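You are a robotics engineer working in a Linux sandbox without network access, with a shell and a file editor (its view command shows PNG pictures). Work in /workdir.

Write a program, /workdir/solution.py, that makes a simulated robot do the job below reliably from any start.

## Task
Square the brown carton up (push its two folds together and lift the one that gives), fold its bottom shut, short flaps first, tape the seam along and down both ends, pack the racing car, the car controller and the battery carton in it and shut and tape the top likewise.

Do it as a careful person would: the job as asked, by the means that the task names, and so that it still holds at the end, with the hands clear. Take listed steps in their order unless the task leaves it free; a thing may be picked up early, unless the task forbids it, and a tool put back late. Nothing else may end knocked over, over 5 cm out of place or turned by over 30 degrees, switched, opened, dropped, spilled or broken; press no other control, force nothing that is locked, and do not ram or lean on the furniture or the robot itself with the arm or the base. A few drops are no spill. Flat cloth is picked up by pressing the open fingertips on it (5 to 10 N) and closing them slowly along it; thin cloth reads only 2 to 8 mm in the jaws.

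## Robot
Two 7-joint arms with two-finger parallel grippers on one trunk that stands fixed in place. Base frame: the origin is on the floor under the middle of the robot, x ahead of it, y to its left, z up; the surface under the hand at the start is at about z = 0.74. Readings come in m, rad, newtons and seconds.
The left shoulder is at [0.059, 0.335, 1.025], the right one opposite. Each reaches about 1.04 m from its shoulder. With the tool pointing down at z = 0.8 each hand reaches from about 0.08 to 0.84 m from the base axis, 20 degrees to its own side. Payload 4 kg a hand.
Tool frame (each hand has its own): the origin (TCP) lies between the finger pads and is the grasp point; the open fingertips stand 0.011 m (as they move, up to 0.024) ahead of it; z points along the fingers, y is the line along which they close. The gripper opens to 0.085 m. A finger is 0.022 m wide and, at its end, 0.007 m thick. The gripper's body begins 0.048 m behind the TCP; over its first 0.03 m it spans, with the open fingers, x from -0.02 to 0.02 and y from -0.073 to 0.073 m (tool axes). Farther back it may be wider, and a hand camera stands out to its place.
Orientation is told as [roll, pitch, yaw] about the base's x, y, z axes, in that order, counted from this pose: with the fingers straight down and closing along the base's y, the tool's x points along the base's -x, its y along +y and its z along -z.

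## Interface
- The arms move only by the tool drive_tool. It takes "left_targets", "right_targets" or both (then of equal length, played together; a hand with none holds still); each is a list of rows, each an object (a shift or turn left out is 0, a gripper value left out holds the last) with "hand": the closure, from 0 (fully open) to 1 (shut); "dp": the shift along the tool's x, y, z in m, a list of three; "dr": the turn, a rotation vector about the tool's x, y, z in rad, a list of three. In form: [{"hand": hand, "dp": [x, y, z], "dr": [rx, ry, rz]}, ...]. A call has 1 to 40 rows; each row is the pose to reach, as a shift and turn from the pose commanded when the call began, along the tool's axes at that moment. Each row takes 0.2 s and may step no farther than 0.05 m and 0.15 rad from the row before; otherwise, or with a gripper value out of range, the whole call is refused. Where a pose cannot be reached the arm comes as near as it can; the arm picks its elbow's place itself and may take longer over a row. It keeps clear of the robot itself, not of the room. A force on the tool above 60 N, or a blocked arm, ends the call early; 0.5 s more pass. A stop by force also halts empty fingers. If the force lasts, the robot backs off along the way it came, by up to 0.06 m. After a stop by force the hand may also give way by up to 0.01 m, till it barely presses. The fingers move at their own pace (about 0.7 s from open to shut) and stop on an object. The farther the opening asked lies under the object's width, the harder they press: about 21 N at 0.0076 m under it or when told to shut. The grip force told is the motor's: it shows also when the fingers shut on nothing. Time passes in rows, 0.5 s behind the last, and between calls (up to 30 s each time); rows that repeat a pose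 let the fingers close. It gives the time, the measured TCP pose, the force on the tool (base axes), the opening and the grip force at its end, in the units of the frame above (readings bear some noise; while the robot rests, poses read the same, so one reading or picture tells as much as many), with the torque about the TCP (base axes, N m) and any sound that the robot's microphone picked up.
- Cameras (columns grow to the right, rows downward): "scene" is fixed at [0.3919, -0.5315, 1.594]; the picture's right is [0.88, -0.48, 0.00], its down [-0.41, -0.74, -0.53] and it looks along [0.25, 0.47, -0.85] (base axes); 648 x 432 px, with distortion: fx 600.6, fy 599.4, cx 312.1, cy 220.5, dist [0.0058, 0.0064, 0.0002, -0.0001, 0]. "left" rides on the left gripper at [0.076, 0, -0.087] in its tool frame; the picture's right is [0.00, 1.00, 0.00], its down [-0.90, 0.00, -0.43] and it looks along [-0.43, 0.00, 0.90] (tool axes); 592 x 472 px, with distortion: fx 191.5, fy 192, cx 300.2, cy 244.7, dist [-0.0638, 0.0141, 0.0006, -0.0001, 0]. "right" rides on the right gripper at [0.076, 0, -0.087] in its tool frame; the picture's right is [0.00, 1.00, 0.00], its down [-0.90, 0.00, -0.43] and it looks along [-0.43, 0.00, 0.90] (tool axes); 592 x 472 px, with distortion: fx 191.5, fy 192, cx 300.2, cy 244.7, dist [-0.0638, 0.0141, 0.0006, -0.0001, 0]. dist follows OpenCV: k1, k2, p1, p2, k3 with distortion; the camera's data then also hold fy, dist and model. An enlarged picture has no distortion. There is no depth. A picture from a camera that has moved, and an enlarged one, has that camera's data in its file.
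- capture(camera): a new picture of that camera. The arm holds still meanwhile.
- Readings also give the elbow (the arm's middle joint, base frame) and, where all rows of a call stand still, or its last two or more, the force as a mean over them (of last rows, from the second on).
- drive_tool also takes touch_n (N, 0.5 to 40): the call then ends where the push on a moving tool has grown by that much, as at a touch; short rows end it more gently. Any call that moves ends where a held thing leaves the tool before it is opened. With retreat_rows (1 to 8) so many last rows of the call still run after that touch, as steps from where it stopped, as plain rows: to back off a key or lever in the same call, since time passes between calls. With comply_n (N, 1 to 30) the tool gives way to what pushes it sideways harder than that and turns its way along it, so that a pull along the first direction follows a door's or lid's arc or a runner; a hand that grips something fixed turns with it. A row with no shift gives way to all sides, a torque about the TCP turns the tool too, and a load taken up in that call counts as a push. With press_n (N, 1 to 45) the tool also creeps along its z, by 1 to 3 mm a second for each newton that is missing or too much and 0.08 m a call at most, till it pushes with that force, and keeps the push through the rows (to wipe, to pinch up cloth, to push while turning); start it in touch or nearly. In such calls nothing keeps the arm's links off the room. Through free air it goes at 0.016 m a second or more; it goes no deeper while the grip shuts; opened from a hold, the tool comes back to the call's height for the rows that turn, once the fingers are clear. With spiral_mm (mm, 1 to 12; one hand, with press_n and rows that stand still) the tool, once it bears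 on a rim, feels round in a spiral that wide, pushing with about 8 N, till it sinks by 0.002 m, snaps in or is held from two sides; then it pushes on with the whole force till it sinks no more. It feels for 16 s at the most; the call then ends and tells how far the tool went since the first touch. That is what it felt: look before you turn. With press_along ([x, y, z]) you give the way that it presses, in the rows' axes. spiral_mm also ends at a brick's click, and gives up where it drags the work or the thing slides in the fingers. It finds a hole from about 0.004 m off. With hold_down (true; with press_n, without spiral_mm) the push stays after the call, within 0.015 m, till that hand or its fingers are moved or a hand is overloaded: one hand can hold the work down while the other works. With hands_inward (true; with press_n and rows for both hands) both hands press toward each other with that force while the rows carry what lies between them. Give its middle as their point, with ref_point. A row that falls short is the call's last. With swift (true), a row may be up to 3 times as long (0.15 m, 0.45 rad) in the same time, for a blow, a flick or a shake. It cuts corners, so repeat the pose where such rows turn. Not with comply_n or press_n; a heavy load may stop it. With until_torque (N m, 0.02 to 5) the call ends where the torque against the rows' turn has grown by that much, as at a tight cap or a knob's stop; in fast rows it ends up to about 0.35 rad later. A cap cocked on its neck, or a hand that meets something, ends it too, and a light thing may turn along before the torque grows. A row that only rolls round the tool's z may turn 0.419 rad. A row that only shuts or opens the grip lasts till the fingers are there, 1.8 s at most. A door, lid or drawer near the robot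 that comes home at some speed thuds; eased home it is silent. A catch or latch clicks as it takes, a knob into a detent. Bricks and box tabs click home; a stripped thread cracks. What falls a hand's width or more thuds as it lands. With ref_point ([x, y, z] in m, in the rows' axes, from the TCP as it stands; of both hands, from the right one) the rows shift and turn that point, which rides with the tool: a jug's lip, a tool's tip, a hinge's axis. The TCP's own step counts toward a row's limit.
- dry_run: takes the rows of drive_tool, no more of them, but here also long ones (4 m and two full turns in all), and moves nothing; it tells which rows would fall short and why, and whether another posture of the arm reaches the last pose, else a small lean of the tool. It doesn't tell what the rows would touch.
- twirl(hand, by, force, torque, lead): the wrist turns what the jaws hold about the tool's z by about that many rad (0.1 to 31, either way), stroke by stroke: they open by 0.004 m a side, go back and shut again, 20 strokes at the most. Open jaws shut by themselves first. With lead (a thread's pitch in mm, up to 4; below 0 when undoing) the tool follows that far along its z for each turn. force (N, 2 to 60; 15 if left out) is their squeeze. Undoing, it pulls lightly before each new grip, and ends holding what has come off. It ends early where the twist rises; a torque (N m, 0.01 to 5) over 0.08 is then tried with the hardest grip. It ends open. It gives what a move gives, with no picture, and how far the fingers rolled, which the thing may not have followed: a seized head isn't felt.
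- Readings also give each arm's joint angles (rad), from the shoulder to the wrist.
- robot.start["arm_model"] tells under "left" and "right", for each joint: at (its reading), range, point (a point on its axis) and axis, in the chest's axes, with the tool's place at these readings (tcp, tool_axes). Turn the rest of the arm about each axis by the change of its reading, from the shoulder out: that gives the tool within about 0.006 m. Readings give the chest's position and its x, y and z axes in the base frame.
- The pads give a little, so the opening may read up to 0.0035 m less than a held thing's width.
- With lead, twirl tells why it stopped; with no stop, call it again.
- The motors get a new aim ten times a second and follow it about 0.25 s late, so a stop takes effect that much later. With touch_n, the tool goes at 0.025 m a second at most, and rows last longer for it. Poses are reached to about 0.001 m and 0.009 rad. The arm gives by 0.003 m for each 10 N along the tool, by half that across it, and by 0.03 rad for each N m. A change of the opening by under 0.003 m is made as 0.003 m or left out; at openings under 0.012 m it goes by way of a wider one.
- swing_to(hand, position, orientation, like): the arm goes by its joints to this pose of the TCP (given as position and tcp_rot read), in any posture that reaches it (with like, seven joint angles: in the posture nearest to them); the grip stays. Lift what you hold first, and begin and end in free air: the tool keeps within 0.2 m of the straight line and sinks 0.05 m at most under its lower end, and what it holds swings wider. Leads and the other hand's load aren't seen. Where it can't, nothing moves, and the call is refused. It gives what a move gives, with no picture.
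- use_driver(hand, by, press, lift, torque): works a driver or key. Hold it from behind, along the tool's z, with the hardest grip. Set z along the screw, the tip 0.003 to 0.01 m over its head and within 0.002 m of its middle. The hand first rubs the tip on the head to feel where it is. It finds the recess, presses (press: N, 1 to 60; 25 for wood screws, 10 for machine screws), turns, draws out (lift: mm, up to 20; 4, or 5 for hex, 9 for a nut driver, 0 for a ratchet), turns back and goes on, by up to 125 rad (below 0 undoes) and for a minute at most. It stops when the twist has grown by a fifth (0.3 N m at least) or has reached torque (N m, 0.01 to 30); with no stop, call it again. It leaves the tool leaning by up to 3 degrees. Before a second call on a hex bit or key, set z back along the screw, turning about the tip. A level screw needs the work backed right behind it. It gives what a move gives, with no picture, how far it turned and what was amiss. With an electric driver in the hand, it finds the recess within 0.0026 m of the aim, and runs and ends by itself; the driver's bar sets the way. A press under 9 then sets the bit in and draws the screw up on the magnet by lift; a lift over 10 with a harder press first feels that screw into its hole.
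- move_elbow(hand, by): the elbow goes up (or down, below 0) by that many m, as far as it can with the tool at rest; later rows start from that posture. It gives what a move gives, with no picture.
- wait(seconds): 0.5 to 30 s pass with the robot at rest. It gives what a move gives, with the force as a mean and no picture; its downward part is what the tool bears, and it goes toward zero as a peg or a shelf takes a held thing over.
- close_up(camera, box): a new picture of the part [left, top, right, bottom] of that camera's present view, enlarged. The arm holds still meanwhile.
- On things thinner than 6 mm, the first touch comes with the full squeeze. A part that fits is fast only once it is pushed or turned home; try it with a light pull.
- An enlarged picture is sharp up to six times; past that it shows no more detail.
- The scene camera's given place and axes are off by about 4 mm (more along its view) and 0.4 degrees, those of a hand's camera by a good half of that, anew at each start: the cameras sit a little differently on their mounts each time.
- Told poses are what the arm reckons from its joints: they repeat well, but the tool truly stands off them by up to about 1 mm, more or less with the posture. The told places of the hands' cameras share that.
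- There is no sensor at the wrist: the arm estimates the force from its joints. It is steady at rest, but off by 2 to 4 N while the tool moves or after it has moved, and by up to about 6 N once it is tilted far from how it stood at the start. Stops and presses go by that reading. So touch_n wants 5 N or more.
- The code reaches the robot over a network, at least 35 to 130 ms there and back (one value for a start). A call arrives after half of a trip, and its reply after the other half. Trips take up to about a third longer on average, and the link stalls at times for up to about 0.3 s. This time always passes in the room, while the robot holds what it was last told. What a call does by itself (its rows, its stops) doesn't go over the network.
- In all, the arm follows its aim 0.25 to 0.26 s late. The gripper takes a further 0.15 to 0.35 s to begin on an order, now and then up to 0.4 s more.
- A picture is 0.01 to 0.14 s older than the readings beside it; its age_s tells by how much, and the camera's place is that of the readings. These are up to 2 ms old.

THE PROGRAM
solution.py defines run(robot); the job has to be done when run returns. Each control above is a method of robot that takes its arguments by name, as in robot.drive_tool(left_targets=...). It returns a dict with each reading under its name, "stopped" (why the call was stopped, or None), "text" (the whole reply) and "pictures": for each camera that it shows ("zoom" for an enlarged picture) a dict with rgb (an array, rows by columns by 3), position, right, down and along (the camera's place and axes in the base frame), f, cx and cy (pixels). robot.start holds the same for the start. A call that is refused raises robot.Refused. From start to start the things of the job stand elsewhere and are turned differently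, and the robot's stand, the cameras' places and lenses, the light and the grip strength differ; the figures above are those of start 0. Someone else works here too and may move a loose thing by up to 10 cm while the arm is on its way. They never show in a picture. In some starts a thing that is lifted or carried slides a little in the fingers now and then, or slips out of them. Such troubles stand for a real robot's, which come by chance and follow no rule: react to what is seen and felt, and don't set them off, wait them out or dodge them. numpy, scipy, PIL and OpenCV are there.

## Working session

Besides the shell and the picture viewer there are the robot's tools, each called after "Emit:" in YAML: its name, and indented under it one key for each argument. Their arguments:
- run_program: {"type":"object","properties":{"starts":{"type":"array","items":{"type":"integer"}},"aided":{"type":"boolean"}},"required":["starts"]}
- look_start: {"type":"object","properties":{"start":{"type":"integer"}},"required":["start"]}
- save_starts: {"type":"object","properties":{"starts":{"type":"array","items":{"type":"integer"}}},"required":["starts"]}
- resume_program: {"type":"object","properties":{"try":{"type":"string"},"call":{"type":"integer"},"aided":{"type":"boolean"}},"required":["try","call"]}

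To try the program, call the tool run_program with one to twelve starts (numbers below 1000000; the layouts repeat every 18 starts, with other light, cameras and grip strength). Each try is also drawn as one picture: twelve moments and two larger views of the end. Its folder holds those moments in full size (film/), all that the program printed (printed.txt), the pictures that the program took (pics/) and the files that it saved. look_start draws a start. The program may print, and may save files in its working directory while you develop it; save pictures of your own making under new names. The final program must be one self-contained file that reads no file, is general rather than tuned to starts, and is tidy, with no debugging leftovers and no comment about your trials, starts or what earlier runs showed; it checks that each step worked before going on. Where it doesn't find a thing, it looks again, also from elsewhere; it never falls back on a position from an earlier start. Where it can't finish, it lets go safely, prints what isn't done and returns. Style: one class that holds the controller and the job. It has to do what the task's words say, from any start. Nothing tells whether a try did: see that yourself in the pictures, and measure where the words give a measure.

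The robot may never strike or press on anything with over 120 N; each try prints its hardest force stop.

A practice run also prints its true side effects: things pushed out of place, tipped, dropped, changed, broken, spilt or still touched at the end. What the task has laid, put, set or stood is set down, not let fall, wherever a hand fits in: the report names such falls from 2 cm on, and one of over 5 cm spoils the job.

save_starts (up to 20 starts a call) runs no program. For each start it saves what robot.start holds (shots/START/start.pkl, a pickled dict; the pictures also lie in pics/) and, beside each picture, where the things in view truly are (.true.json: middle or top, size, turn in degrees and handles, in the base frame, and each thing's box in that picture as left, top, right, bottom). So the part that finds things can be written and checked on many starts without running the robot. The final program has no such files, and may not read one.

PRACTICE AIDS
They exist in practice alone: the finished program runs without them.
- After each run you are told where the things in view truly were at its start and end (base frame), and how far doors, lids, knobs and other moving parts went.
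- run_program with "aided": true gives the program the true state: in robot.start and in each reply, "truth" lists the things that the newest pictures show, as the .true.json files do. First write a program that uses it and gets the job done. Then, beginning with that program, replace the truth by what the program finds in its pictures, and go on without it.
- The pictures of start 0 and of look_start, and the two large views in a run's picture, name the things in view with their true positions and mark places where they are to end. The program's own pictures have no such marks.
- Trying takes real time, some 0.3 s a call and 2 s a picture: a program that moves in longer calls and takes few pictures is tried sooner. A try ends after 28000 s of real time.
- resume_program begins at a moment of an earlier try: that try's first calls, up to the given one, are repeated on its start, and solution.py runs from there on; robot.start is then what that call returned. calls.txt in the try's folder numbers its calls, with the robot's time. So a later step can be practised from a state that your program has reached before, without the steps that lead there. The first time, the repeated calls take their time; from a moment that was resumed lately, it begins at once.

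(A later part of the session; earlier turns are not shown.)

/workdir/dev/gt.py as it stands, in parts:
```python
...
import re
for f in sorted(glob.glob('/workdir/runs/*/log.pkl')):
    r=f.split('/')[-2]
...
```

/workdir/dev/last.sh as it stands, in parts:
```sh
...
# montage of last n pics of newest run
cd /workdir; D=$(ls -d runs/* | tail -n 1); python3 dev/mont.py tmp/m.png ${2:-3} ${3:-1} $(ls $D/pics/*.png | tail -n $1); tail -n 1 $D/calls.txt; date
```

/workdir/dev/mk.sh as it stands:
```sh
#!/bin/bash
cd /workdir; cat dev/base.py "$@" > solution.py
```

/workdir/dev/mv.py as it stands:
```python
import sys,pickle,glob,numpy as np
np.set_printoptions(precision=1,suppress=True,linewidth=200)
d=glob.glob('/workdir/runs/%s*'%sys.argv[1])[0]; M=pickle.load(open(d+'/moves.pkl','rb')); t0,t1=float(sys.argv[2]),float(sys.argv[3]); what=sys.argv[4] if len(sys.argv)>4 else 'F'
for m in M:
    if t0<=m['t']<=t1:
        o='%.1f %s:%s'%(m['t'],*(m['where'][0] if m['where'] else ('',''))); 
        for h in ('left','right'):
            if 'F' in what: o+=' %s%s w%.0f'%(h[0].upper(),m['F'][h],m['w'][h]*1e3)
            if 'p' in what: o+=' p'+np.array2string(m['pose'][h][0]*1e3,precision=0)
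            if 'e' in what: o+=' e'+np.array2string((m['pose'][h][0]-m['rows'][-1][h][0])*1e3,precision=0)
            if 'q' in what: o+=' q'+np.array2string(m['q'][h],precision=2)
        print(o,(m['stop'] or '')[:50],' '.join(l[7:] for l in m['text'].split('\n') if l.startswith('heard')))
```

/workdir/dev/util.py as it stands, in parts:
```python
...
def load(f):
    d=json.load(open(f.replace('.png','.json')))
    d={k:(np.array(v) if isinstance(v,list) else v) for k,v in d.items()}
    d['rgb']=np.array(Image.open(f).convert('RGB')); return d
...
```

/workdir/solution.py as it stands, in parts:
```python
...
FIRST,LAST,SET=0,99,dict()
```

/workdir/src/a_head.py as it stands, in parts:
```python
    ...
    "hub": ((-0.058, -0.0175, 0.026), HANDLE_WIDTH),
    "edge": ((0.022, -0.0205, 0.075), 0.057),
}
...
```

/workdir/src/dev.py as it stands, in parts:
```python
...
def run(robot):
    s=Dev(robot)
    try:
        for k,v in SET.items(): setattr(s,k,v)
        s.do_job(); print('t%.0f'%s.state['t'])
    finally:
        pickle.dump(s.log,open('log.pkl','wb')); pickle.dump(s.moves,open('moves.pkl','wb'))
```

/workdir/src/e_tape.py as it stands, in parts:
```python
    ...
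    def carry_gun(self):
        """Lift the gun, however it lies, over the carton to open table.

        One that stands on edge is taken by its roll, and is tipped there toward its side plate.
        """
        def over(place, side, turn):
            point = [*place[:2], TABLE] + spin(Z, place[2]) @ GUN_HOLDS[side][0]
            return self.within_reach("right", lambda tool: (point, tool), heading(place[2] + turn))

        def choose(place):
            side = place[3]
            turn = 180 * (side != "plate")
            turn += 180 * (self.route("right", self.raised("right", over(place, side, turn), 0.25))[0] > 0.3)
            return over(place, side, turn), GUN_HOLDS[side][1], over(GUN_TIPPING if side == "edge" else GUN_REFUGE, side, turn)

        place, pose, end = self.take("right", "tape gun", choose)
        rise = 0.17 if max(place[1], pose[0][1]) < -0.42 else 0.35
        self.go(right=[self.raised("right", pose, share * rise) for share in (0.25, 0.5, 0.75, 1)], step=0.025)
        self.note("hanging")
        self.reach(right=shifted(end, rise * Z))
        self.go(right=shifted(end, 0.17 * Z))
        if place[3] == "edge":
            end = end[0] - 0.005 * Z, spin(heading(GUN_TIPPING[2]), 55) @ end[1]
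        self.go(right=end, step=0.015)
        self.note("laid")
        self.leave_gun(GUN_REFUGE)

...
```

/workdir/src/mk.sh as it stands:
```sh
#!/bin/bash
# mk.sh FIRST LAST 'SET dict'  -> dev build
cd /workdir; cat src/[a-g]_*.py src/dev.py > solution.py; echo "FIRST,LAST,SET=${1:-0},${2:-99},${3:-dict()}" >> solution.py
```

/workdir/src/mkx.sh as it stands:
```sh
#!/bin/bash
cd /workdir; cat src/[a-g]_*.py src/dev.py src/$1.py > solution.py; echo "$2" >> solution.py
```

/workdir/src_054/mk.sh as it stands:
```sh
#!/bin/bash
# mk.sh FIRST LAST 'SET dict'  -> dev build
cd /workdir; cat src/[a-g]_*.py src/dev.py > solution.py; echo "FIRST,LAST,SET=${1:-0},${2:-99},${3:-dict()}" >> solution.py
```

```bash
cd /workdir; cat > dev/rs.py <<'EOF'
# rs.py RUN T FIRST LAST ['extra SET items'] [xN 'extra line'] : dev build that resumes RUN at time T; prints the call number
import sys,pickle,glob,re,subprocess,numpy as np
d='/workdir/runs/'+sys.argv[1]; T=float(sys.argv[2]); L=pickle.load(open(d+'/log.pkl','rb'))
calls=[(int(l.split()[0]),float(l.split()[1])) for l in open(d+'/calls.txt') if l[0].isdigit()]
call=[c for c in calls if c[1]<=T+0.06][-1]
def lit(x):
    if isinstance(x,dict): return '{'+','.join('%r:%s'%(k,lit(v)) for k,v in x.items())+'}'
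    if isinstance(x,np.ndarray): return 'np.array(%s)'%np.round(x.astype(float),5).tolist()
    if isinstance(x,(tuple,list)): return '('+''.join(lit(v)+',' for v in x)+')'
    return repr(round(float(x),4)) if isinstance(x,(float,np.floating)) else repr(x)
fix=lambda p: p if p is None or len(p)<4 or not isinstance(p[3],(bool,np.bool_)) else (*p[:3],'hub' if p[3] else 'plate')
last={c:[e for e in L if e['cam']==c][-1] for c in('left','right')}
nxt=next((e for e in L if e['t']>T),L[-1]); places=dict(nxt['places']); places['tape gun']=fix(places.get('tape gun'))
home=next((fix(e['places']['tape gun']) for e in L if e['tag']=='inhand' and e['t']<=T),None)
parked=sorted([n for n in places if n not in('carton','tape gun') and places[n] and abs(places[n][0]-.375)<1e-6],key=lambda n:-places[n][1]) if int(sys.argv[3])==0 else None
if parked is None:
    P=next(e for e in L if 'carton' in e['places'])['places']; parked=sorted([n for n in P if n not in('carton','tape gun')],key=lambda n:-P[n][1])
S='dict(mounts=%s,table_tints=%s,places=%s,gun_home=%s,parked=%r,%s)'%(lit({c:last[c]['mount'] for c in last}),lit({c:last[c]['tint'] for c in last}),lit(places),lit(home),parked,sys.argv[5] if len(sys.argv)>5 else '')
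if len(sys.argv)>6: subprocess.run(['/workdir/src/mkx.sh',sys.argv[6],'FIRST,LAST,SET=%s,%s,%s\n%s'%(sys.argv[3],sys.argv[4],S,sys.argv[7] if len(sys.argv)>7 else '')])
else: subprocess.run(['/workdir/src/mk.sh',sys.argv[3],sys.argv[4],S])
print('call',call,lit(places),parked)
EOF
python3 dev/rs.py 075_start32 616.5 8 9 tries=3
```

```text
call (303, 615.7) {'racing car':(0.3766,0.4894,-0.234,(0.122,0.055,0.036,),),'car controller':(0.3714,0.3097,-0.4343,(0.104,0.038,0.032,),),'battery carton':(0.3668,0.0914,-68.4246,(0.06,0.032,0.053,),),'tape gun':(0.4904,-0.4808,0,),'carton':(0.498,-0.1419,18.014,)} ['racing car', 'battery carton', 'car controller']
```

Emit:
resume_program:
  try: "075_start32"
  call: 303
  aided: true

```text
start 32: the program ran to its end; ended at 796 s after 84 calls; force stops 0; side effects: none; picture: runs/076_start32/film.png
truly, at the start (base frame, m): racing car middle [0.476, -0.004, 0.758], turned 29.0 degrees; brown carton inside top [0.485, -0.299, 0.828], turned -137.0 degrees; car controller middle [0.72, 0.023, 0.756], turned -158.0 degrees; battery carton middle [0.691, -0.065, 0.766], turned 147.0 degrees; brown carton back wall middle [0.392, -0.448, 0.752], turned to 178.0 degrees (shut 90.0, open 0.0); brown carton back top flap middle [0.457, -0.517, 0.752], turned to 0.0 degrees (shut 90.0, open 0.0); brown carton right wall middle [0.366, -0.473, 0.745], turned to 2.0 degrees (shut 90.0, open 0.0); brown carton right top flap middle [0.428, -0.538, 0.745], turned to -0.0 degrees (shut 90.0, open 0.0); brown carton back bottom flap middle [0.327, -0.38, 0.752], turned to 0.0 degrees (shut 90.0, open 0.0); brown carton right bottom flap middle [0.305, -0.407, 0.745], turned to -0.0 degrees (shut 90.0,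 open 0.0); brown carton front top flap middle [0.58, -0.4, 0.742], turned to 0.0 degrees (shut 90.0, open 0.0); spoiler middle [0.565, 0.155, 0.771], turned -90.0 degrees; brown carton left wall middle [0.541, -0.307, 0.749], turned to 2.0 degrees (shut 90.0, open 0.0); brown carton left top flap middle [0.603, -0.373, 0.749], turned to 0.0 degrees (shut 90.0, open 0.0); red tape gun middle [0.571, -0.628, 0.769], turned 25.0 degrees; brown carton front bottom flap middle [0.451, -0.264, 0.742], turned to 0.0 degrees (shut 90.0, open 0.0)
truly, at the end (base frame, m): brown carton middle [0.475, -0.059, 0.792], turned 19.0 degrees; aerial tube middle [0.6, 0.285, 0.818], turned -90.0 degrees; lamp bar middle [0.52, 0.228, 0.76], turned -90.0 degrees; bumper middle [0.52, 0.292, 0.762], turned -90.0 degrees; spoiler middle [0.565, 0.155, 0.771], turned -90.0 degrees; bumper middle [0.52, 0.342, 0.762], turned -90.0 degrees; truck body middle [0.693, 0.235, 0.784], turned -90.0 degrees; red tape gun middle [0.572, -0.627, 0.769], turned 25.0 degrees; brown carton back top flap middle [0.514, -0.184, 0.843], turned to 90.2 degrees (shut 90.0, open 0.0); brown carton back wall middle [0.528, -0.225, 0.792], turned to 88.9 degrees (shut 90.0, open 0.0); brown carton left top flap middle [0.427, -0.168, 0.839], turned to 90.0 degrees (shut 90.0, open 0.0); brown carton front top flap middle [0.489, -0.1, 0.843], turned to 90.3 degrees (shut 90.0, open 0.0); brown carton left wall middle [0.386, -0.181, 0.792], turned to 91.1 degrees (shut 90.0, open 0.0); post stopper middle [0.71, 0.397, 0.761], turned -90.0 degrees; truck chassis middle [0.583, 0.54, 0.806], turned -90.0 degrees; brown carton right top flap middle [0.576, -0.116, 0.839], turned to 90.0 degrees (shut 90.0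, open 0.0)
truly, parts that move: brown carton back wall turns from 90 (shut) to 0 (open) degrees: 178 at the start, 45.7 to 178 on the way, 88.9 at the end; brown carton back top flap turns from 90 (shut) to 0 (open) degrees: 0 at the start, -0.9 to 90.3 on the way, 90.2 at the end; brown carton right wall turns from 90 (shut) to 0 (open) degrees: 2 at the start, 2 to 134.3 on the way, 91.1 at the end; brown carton right top flap turns from 90 (shut) to 0 (open) degrees: -0 at the start, -0 to 91.4 on the way, 90 at the end; brown carton back bottom flap turns from 90 (shut) to 0 (open) degrees: 0 at the start, -1.4 to 90.3 on the way, 90 at the end; brown carton right bottom flap turns from 90 (shut) to 0 (open) degrees: -0 at the start, -0 to 91.7 on the way, 89.7 at the end; brown carton front top flap turns from 90 (shut) to 0 (open) degrees: 0 at the start, -1.7 to 90.3 on the way, 90.3 at the end; brown carton left wall turns from 90 (shut) to 0 (open) degrees: 2 at the start, 2 to 134.3 on the way, 91.1 at the end
The carton is packed and taped.
t796
```

```bash
cd /workdir; grep -E 'gun|took|laid|hang' runs/076_start32/dev.txt | head -14 | cut -c1-130; python3 dev/rs.py 075_start21 188.0 2 4; sed -i 's/^FIRST,LAST,SET=\(.*\)$/FIRST,LAST,SET=\1\nPacker.look_for_carton0=Packer.look_for_carton\nPacker.look_for_carton=lambda s,shape,*a,**k: None if shape=="lying" else s.look_for_carton0(shape,*a,**k)/' solution.py
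```

```text
t623 see #0 gun 0.517 -0.294 349 err [12.7 27.5  9.9] mis 1000.0
t626 see #1 gun 0.516 -0.308 335 err [12.5 13.1 -4.3] mis 1000.0
t627 see #2 gun 0.518 -0.306 334 err [14.3 15.3 -4.7] mis 1000.0
t634 hover #3 tape gun False err [14.3 15.3 -4.7]
t640 see #4 gun 0.517 -0.306 336 err [12.9 14.6 -2.9] mis 1000.0
t647 hover #5 tape gun False err [12.9 14.6 -2.9]
t652    took L [-0.8 -1.   1.1] R [ 2.3 -1.1  0.9] w 49.9 61.6 
t656    hanging L [-0.8 -0.8  0.2] R [-1.2 -0.5 -6.7] w 49.9 58.8 
t671    laid L [ 0.3 -1.   0.3] R [ 1.  -2.7 -5. ] w 49.9 58.8 
t680 see #6 gun 0.529 -0.521 -17 err [-1.2  0.2 -0.2] mis 0.8
t697 see #8 gun 0.528 -0.521 -17 err ? mis 0.5
t701 hover #9 tape gun True err [-1.7  0.2 -0.1]
t706    took L [-0.9  0.2 16.7] R [ 2.5 -0.8  0.4] w 73.3 22.1 
call (94, 188.0) {'racing car':(0.375,0.49,0,),'car controller':(0.375,0.4,0,),'battery carton':(0.375,0.31,0,),'tape gun':(0.5395,-0.6378,22.7682,'plate',),'carton':(0.5,-0.14,19.0,)} ['racing car', 'car controller', 'battery carton']
```

Emit:
resume_program:
  try: "075_start21"
  call: 94
  aided: true

```text
start 21: the program ran to its end; ended at 268 s after 27 calls; force stops 0; side effects: none; picture: runs/077_start21/film.png
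truly, at the start (base frame, m): brown carton middle [0.578, -0.166, 0.742], turned -74.0 degrees; racing car middle [0.471, 0.037, 0.758], turned 15.0 degrees; brown carton inside top [0.535, -0.178, 0.828], turned -74.0 degrees; car controller middle [0.657, 0.078, 0.756], turned 9.0 degrees; battery carton middle [0.759, 0.078, 0.766], turned -78.0 degrees; brown carton back bottom flap middle [0.535, -0.355, 0.752], turned to 0.0 degrees (shut 90.0, open 0.0); spoiler middle [0.615, 0.205, 0.771], turned -90.0 degrees; brown carton back wall middle [0.625, -0.329, 0.752], turned to 178.0 degrees (shut 90.0, open 0.0); brown carton right bottom flap middle [0.548, -0.388, 0.745], turned to -0.0 degrees (shut 90.0, open 0.0); brown carton right wall middle [0.635, -0.363, 0.745], turned to 2.0 degrees (shut 90.0, open 0.0); brown carton front bottom flap middle [0.488, -0.191, 0.742], turned to 0.0 degrees (shut 90.0, open 0.0); lamp bar middle [0.57, 0.278, 0.76], turned -90.0 degrees; brown carton left bottom flap middle [0.482, -0.157, 0.749], turned to 0.0 degrees (shut 90.0, open 0.0); brown carton back top flap middle [0.715, -0.304, 0.752], turned to 0.0 degrees (shut 90.0, open 0.0); brown carton left wall middle [0.569, -0.132, 0.749], turned to 2.0 degrees (shut 90.0, open 0.0); brown carton right top flap middle [0.721, -0.338, 0.745], turned to -0.0 degrees (shut 90.0, open 0.0)
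truly, at the end (base frame, m): brown carton middle [0.457, -0.063, 0.876], turned -160.0 degrees; racing car middle [0.38, 0.49, 0.758], turned 0.0 degrees; brown carton inside top [0.486, -0.144, 0.921], turned -160.0 degrees; car controller middle [0.376, 0.4, 0.756], turned 0.0 degrees; battery carton middle [0.375, 0.311, 0.766], turned 0.0 degrees; brown carton back bottom flap middle [0.505, -0.194, 0.954], turned to 51.6 degrees (shut 90.0, open 0.0); lamp bar middle [0.57, 0.278, 0.76], turned -90.0 degrees; spoiler middle [0.615, 0.205, 0.771], turned -90.0 degrees; brown carton back wall middle [0.516, -0.226, 0.876], turned to 90.1 degrees (shut 90.0, open 0.0); bumper middle [0.57, 0.342, 0.762], turned -90.0 degrees; aerial tube middle [0.65, 0.335, 0.818], turned -90.0 degrees; brown carton right bottom flap middle [0.412, -0.171, 0.925], turned to 87.4 degrees (shut 90.0, open 0.0); brown carton front bottom flap middle [0.468, -0.094, 0.954], turned to 51.6 degrees (shut 90.0, open 0.0); bumper middle [0.57, 0.392, 0.762], turned -90.0 degrees; red tape gun middle [0.543, -0.633, 0.769], turned 23.0 degrees; brown carton right wall middle [0.372, -0.186, 0.876], turned to 89.9 degrees (shut 90.0, open 0.0)
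truly, parts that move: brown carton back bottom flap turns from 90 (shut) to 0 (open) degrees: 0 at the start, -1.4 to 90.3 on the way, 51.6 at the end; brown carton back wall turns from 90 (shut) to 0 (open) degrees: 178 at the start, 46.1 to 178 on the way, 90.1 at the end; brown carton right bottom flap turns from 90 (shut) to 0 (open) degrees: -0 at the start, -0 to 91.6 on the way, 87.4 at the end; brown carton right wall turns from 90 (shut) to 0 (open) degrees: 2 at the start, 2 to 133.9 on the way, 89.9 at the end; brown carton front bottom flap turns from 90 (shut) to 0 (open) degrees: 0 at the start, -1.5 to 90.3 on the way, 51.6 at the end; brown carton left bottom flap turns from 90 (shut) to 0 (open) degrees: 0 at the start, 0 to 91.7 on the way, 87.4 at the end; brown carton back top flap turns from 90 (shut) to 0 (open) degrees: 0 at the start, -0.9 to 2.6 on the way, 0.5 at the end; brown carton left wall turns from 90 (shut) to 0 (open) degrees: 2 at the start, 2 to 133.9 on the way, 89.9 at the end
The carton is packed and taped.
t268
```

```bash
cd /workdir; sed -i 's/0.075), 0.057)/0.075), 0.058)/' src/a_head.py; grep -B1 -A1 swing runs/077_start21/calls.txt; python3 dev/mv.py 077_start21 188 222 q | cut -c1-150 | head -5; grep -E 'see|r90|presses' runs/077_start21/dev.txt | cut -c1-150; python3 dev/rs.py 075_start27 86 0 1 | cut -c1-200; tail -5 runs/075_start27/calls.txt >/dev/null; grep -A3 '^t84 ' runs/075_start27/dev.txt | cut -c1-120
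```

```text
96 197.5 s drive_tool
97 209.4 s swing_to
98 212.9 s drive_tool
196.5 retire:401 q[-0.11  0.3  -0.5   1.5  -3.   -1.38 -2.75] q[-0.38  0.28 -0.02  1.42  0.    1.44  0.36]  
197.5 retire:401 q[-0.11  0.28 -0.44  1.51 -3.02 -1.38 -2.95] q[-0.38  0.28 -0.02  1.42  0.    1.44  0.36]  
212.9 look_for_carton:785 q[ 0.02  0.26 -0.26  1.52  0.07  1.37  0.24] q[ 0.    0.45 -0.47  0.98  0.21  1.75  1.51]  
213.8 look_for_carton:785 q[ 0.02  0.26 -0.26  1.52  0.07  1.37  0.24] q[-0.    0.45 -0.47  0.99  0.2   1.75  1.51]  
220.6 fold_flaps:1044 q[ 0.5   0.86 -0.39  0.61  0.2   1.54  0.51] q[-0.01 -0.25 -0.38  2.03 -0.09  0.99 -2.25]  
t213 see #0 standing 0.499 -0.141 19 True err [-0.5 -1.6 -0.6] sc 1.43 [12. 12. 12. 12.] 3.3 wall 89 z 0.876 
t214 see #1 standing 0.499 -0.141 19 True err [-0.7 -1.2 -0.4] sc 1.47 [12. 12. 12. 12.] 3.5 wall 89 z 0.876 
t239    r90 L [ 1.8 -0.8  3.8] R [-0.8  2.5 14.9] w 85.3 0.0 
t240    presses L [-0.1 -0.3  0.1] R [ 0.5  0.5 15.1] w 85.3 0.0 
t250    presses L [-1.7  3.1 18.4] R [ 1.7 -1.7 13.7] w 51.6 0.0 
t258 see #2 bottom up 0.497 -0.147 20 True err [-0.8 -0.5  0.3] sc 1.35 [10. 12. 12. 12.] 1.1 wall 91 z 0.876 bt=3 ft=-2
call (47, 85.0) {'racing car':(0.375,0.49,0,),'car controller':(0.818,0.0642,0,),'battery carton':(0.375,0.4,0,),'tape gun':(0.509,-0.5724,-2.4812,'plate',)} ['racing car', 'battery carton']
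t84   STOP [('park', 1298)] stopped in row 2 (left hand): the held thing 
t84 TROUBLE a move ended early: the car controller slipped out of the fingers [('clear_goods', 1338), ('park', 1298), ('
t92 STEP clear_goods
t94 see #13 car controller 0.820 0.055 -74 err [-0.1  0.3  0.7] mis 1.1 
t94 TROUBLE the car controller is out of reach [('clear_goods', 1338), ('park', 1292), ('take', 818)]
```

```bash
cd /workdir; ls; ls src dev; wc -l src/*.py solution.py
```

```text
__pycache__
dev
pics
runs
shots
solution.py
src
src_054
start0
tmp
dev:
all_see.py
base.py
col.py
e1.py
e10.py
e11.py
e12.py
e13.py
e2.py
e3.py
e4.py
e5.py
e6.py
e7.py
e8.py
e9.py
foldlog.py
gp.py
gt.py
gt2.py
kin.py
ko.py
last.sh
lay.py
logs.py
mk.sh
mont.py
mv.py
per.py
pk.py
pk2.py
pk3.py
post2.py
posture.py
rs.py
scan.py
slips.py
steps.py
sub.py
t1.py
t2.py
t3.py
tw.py
util.py
walls.py

src:
a_head.py
b_arms.py
c_look.py
c_sight.py
d_carton.py
dev.py
e_tape.py
f_goods.py
fake.py
final.py
g_job.py
mk.sh
mkx.sh
set8.txt
x1.py
x2.py
x3.env
x3.py
   180 src/a_head.py
   234 src/b_arms.py
   324 src/c_look.py
   109 src/c_sight.py
   211 src/d_carton.py
    70 src/dev.py
   187 src/e_tape.py
    96 src/f_goods.py
    46 src/fake.py
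    11 src/final.py
   152 src/g_job.py
    28 src/x1.py
    51 src/x2.py
    33 src/x3.py
  1564 solution.py
  3296 total
```

Emit:
resume_program:
  try: "075_start27"
  call: 47
  aided: true

```text
start 27: the program ran to its end; ended at 114 s after 17 calls; force stops 0; side effects: none; picture: runs/078_start27/film.png
truly, at the start (base frame, m): racing car middle [0.49, -0.032, 0.758], turned -116.0 degrees; brown carton inside top [0.614, -0.191, 0.828], turned -108.0 degrees; car controller middle [0.821, 0.06, 0.756], turned 111.0 degrees; battery carton middle [0.692, 0.096, 0.766], turned 150.0 degrees; brown carton back bottom flap middle [0.513, -0.336, 0.752], turned to 0.0 degrees (shut 90.0, open 0.0); brown carton right bottom flap middle [0.506, -0.371, 0.745], turned to -0.0 degrees (shut 90.0, open 0.0); brown carton back wall middle [0.602, -0.366, 0.752], turned to 178.0 degrees (shut 90.0, open 0.0); brown carton right wall middle [0.591, -0.399, 0.745], turned to 2.0 degrees (shut 90.0, open 0.0); spoiler middle [0.615, 0.205, 0.771], turned -90.0 degrees; red tape gun middle [0.514, -0.572, 0.769], turned -3.0 degrees; brown carton back top flap middle [0.691, -0.396, 0.752], turned to 0.0 degrees (shut 90.0, open 0.0); brown carton right top flap middle [0.676, -0.428, 0.745], turned to -0.0 degrees (shut 90.0, open 0.0); lamp bar middle [0.57, 0.278, 0.76], turned -90.0 degrees; brown carton front bottom flap middle [0.567, -0.175, 0.742], turned to 0.0 degrees (shut 90.0, open 0.0); brown carton left bottom flap middle [0.582, -0.143, 0.749], turned to 0.0 degrees (shut 90.0, open 0.0); aerial tube middle [0.65, 0.335, 0.818], turned -90.0 degrees
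truly, at the end (base frame, m): brown carton middle [0.656, -0.205, 0.742], turned -108.0 degrees; racing car middle [0.378, 0.489, 0.758], turned 180.0 degrees; brown carton inside top [0.614, -0.191, 0.828], turned -108.0 degrees; car controller middle [0.371, 0.31, 0.756], turned 180.0 degrees; battery carton middle [0.376, 0.398, 0.766], turned 180.0 degrees; lamp bar middle [0.57, 0.278, 0.76], turned -90.0 degrees; spoiler middle [0.615, 0.205, 0.771], turned -90.0 degrees; bumper middle [0.57, 0.342, 0.762], turned -90.0 degrees; aerial tube middle [0.65, 0.335, 0.818], turned -90.0 degrees; red tape gun middle [0.514, -0.572, 0.769], turned -3.0 degrees; bumper middle [0.57, 0.392, 0.762], turned -90.0 degrees; brown carton right bottom flap middle [0.506, -0.371, 0.745], turned to -0.0 degrees (shut 90.0, open 0.0); brown carton back bottom flap middle [0.513, -0.336, 0.752], turned to 0.0 degrees (shut 90.0, open 0.0); brown carton right wall middle [0.591, -0.399, 0.745], turned to 2.0 degrees (shut 90.0, open 0.0); brown carton back wall middle [0.602, -0.366, 0.752], turned to 178.0 degrees (shut 90.0, open 0.0); truck body middle [0.743, 0.285, 0.784], turned -90.0 degrees
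truly, parts that move: brown carton back bottom flap turns from 90 (shut) to 0 (open) degrees: 0 at the start, 0 to 0 on the way, 0 at the end; brown carton right bottom flap turns from 90 (shut) to 0 (open) degrees: -0 at the start, -0 to -0 on the way, -0 at the end; brown carton back wall turns from 90 (shut) to 0 (open) degrees: 178 at the start, 178 to 178 on the way, 178 at the end; brown carton right wall turns from 90 (shut) to 0 (open) degrees: 2 at the start, 2 to 2 on the way, 2 at the end; brown carton back top flap turns from 90 (shut) to 0 (open) degrees: 0 at the start, 0 to 0 on the way, 0 at the end; brown carton right top flap turns from 90 (shut) to 0 (open) degrees: -0 at the start, -0 to -0 on the way, -0 at the end; brown carton front bottom flap turns from 90 (shut) to 0 (open) degrees: 0 at the start, 0 to 0 on the way, 0 at the end; brown carton left bottom flap turns from 90 (shut) to 0 (open) degrees: 0 at the start, 0 to 0 on the way, 0 at the end
The carton is packed and taped.
t114
```

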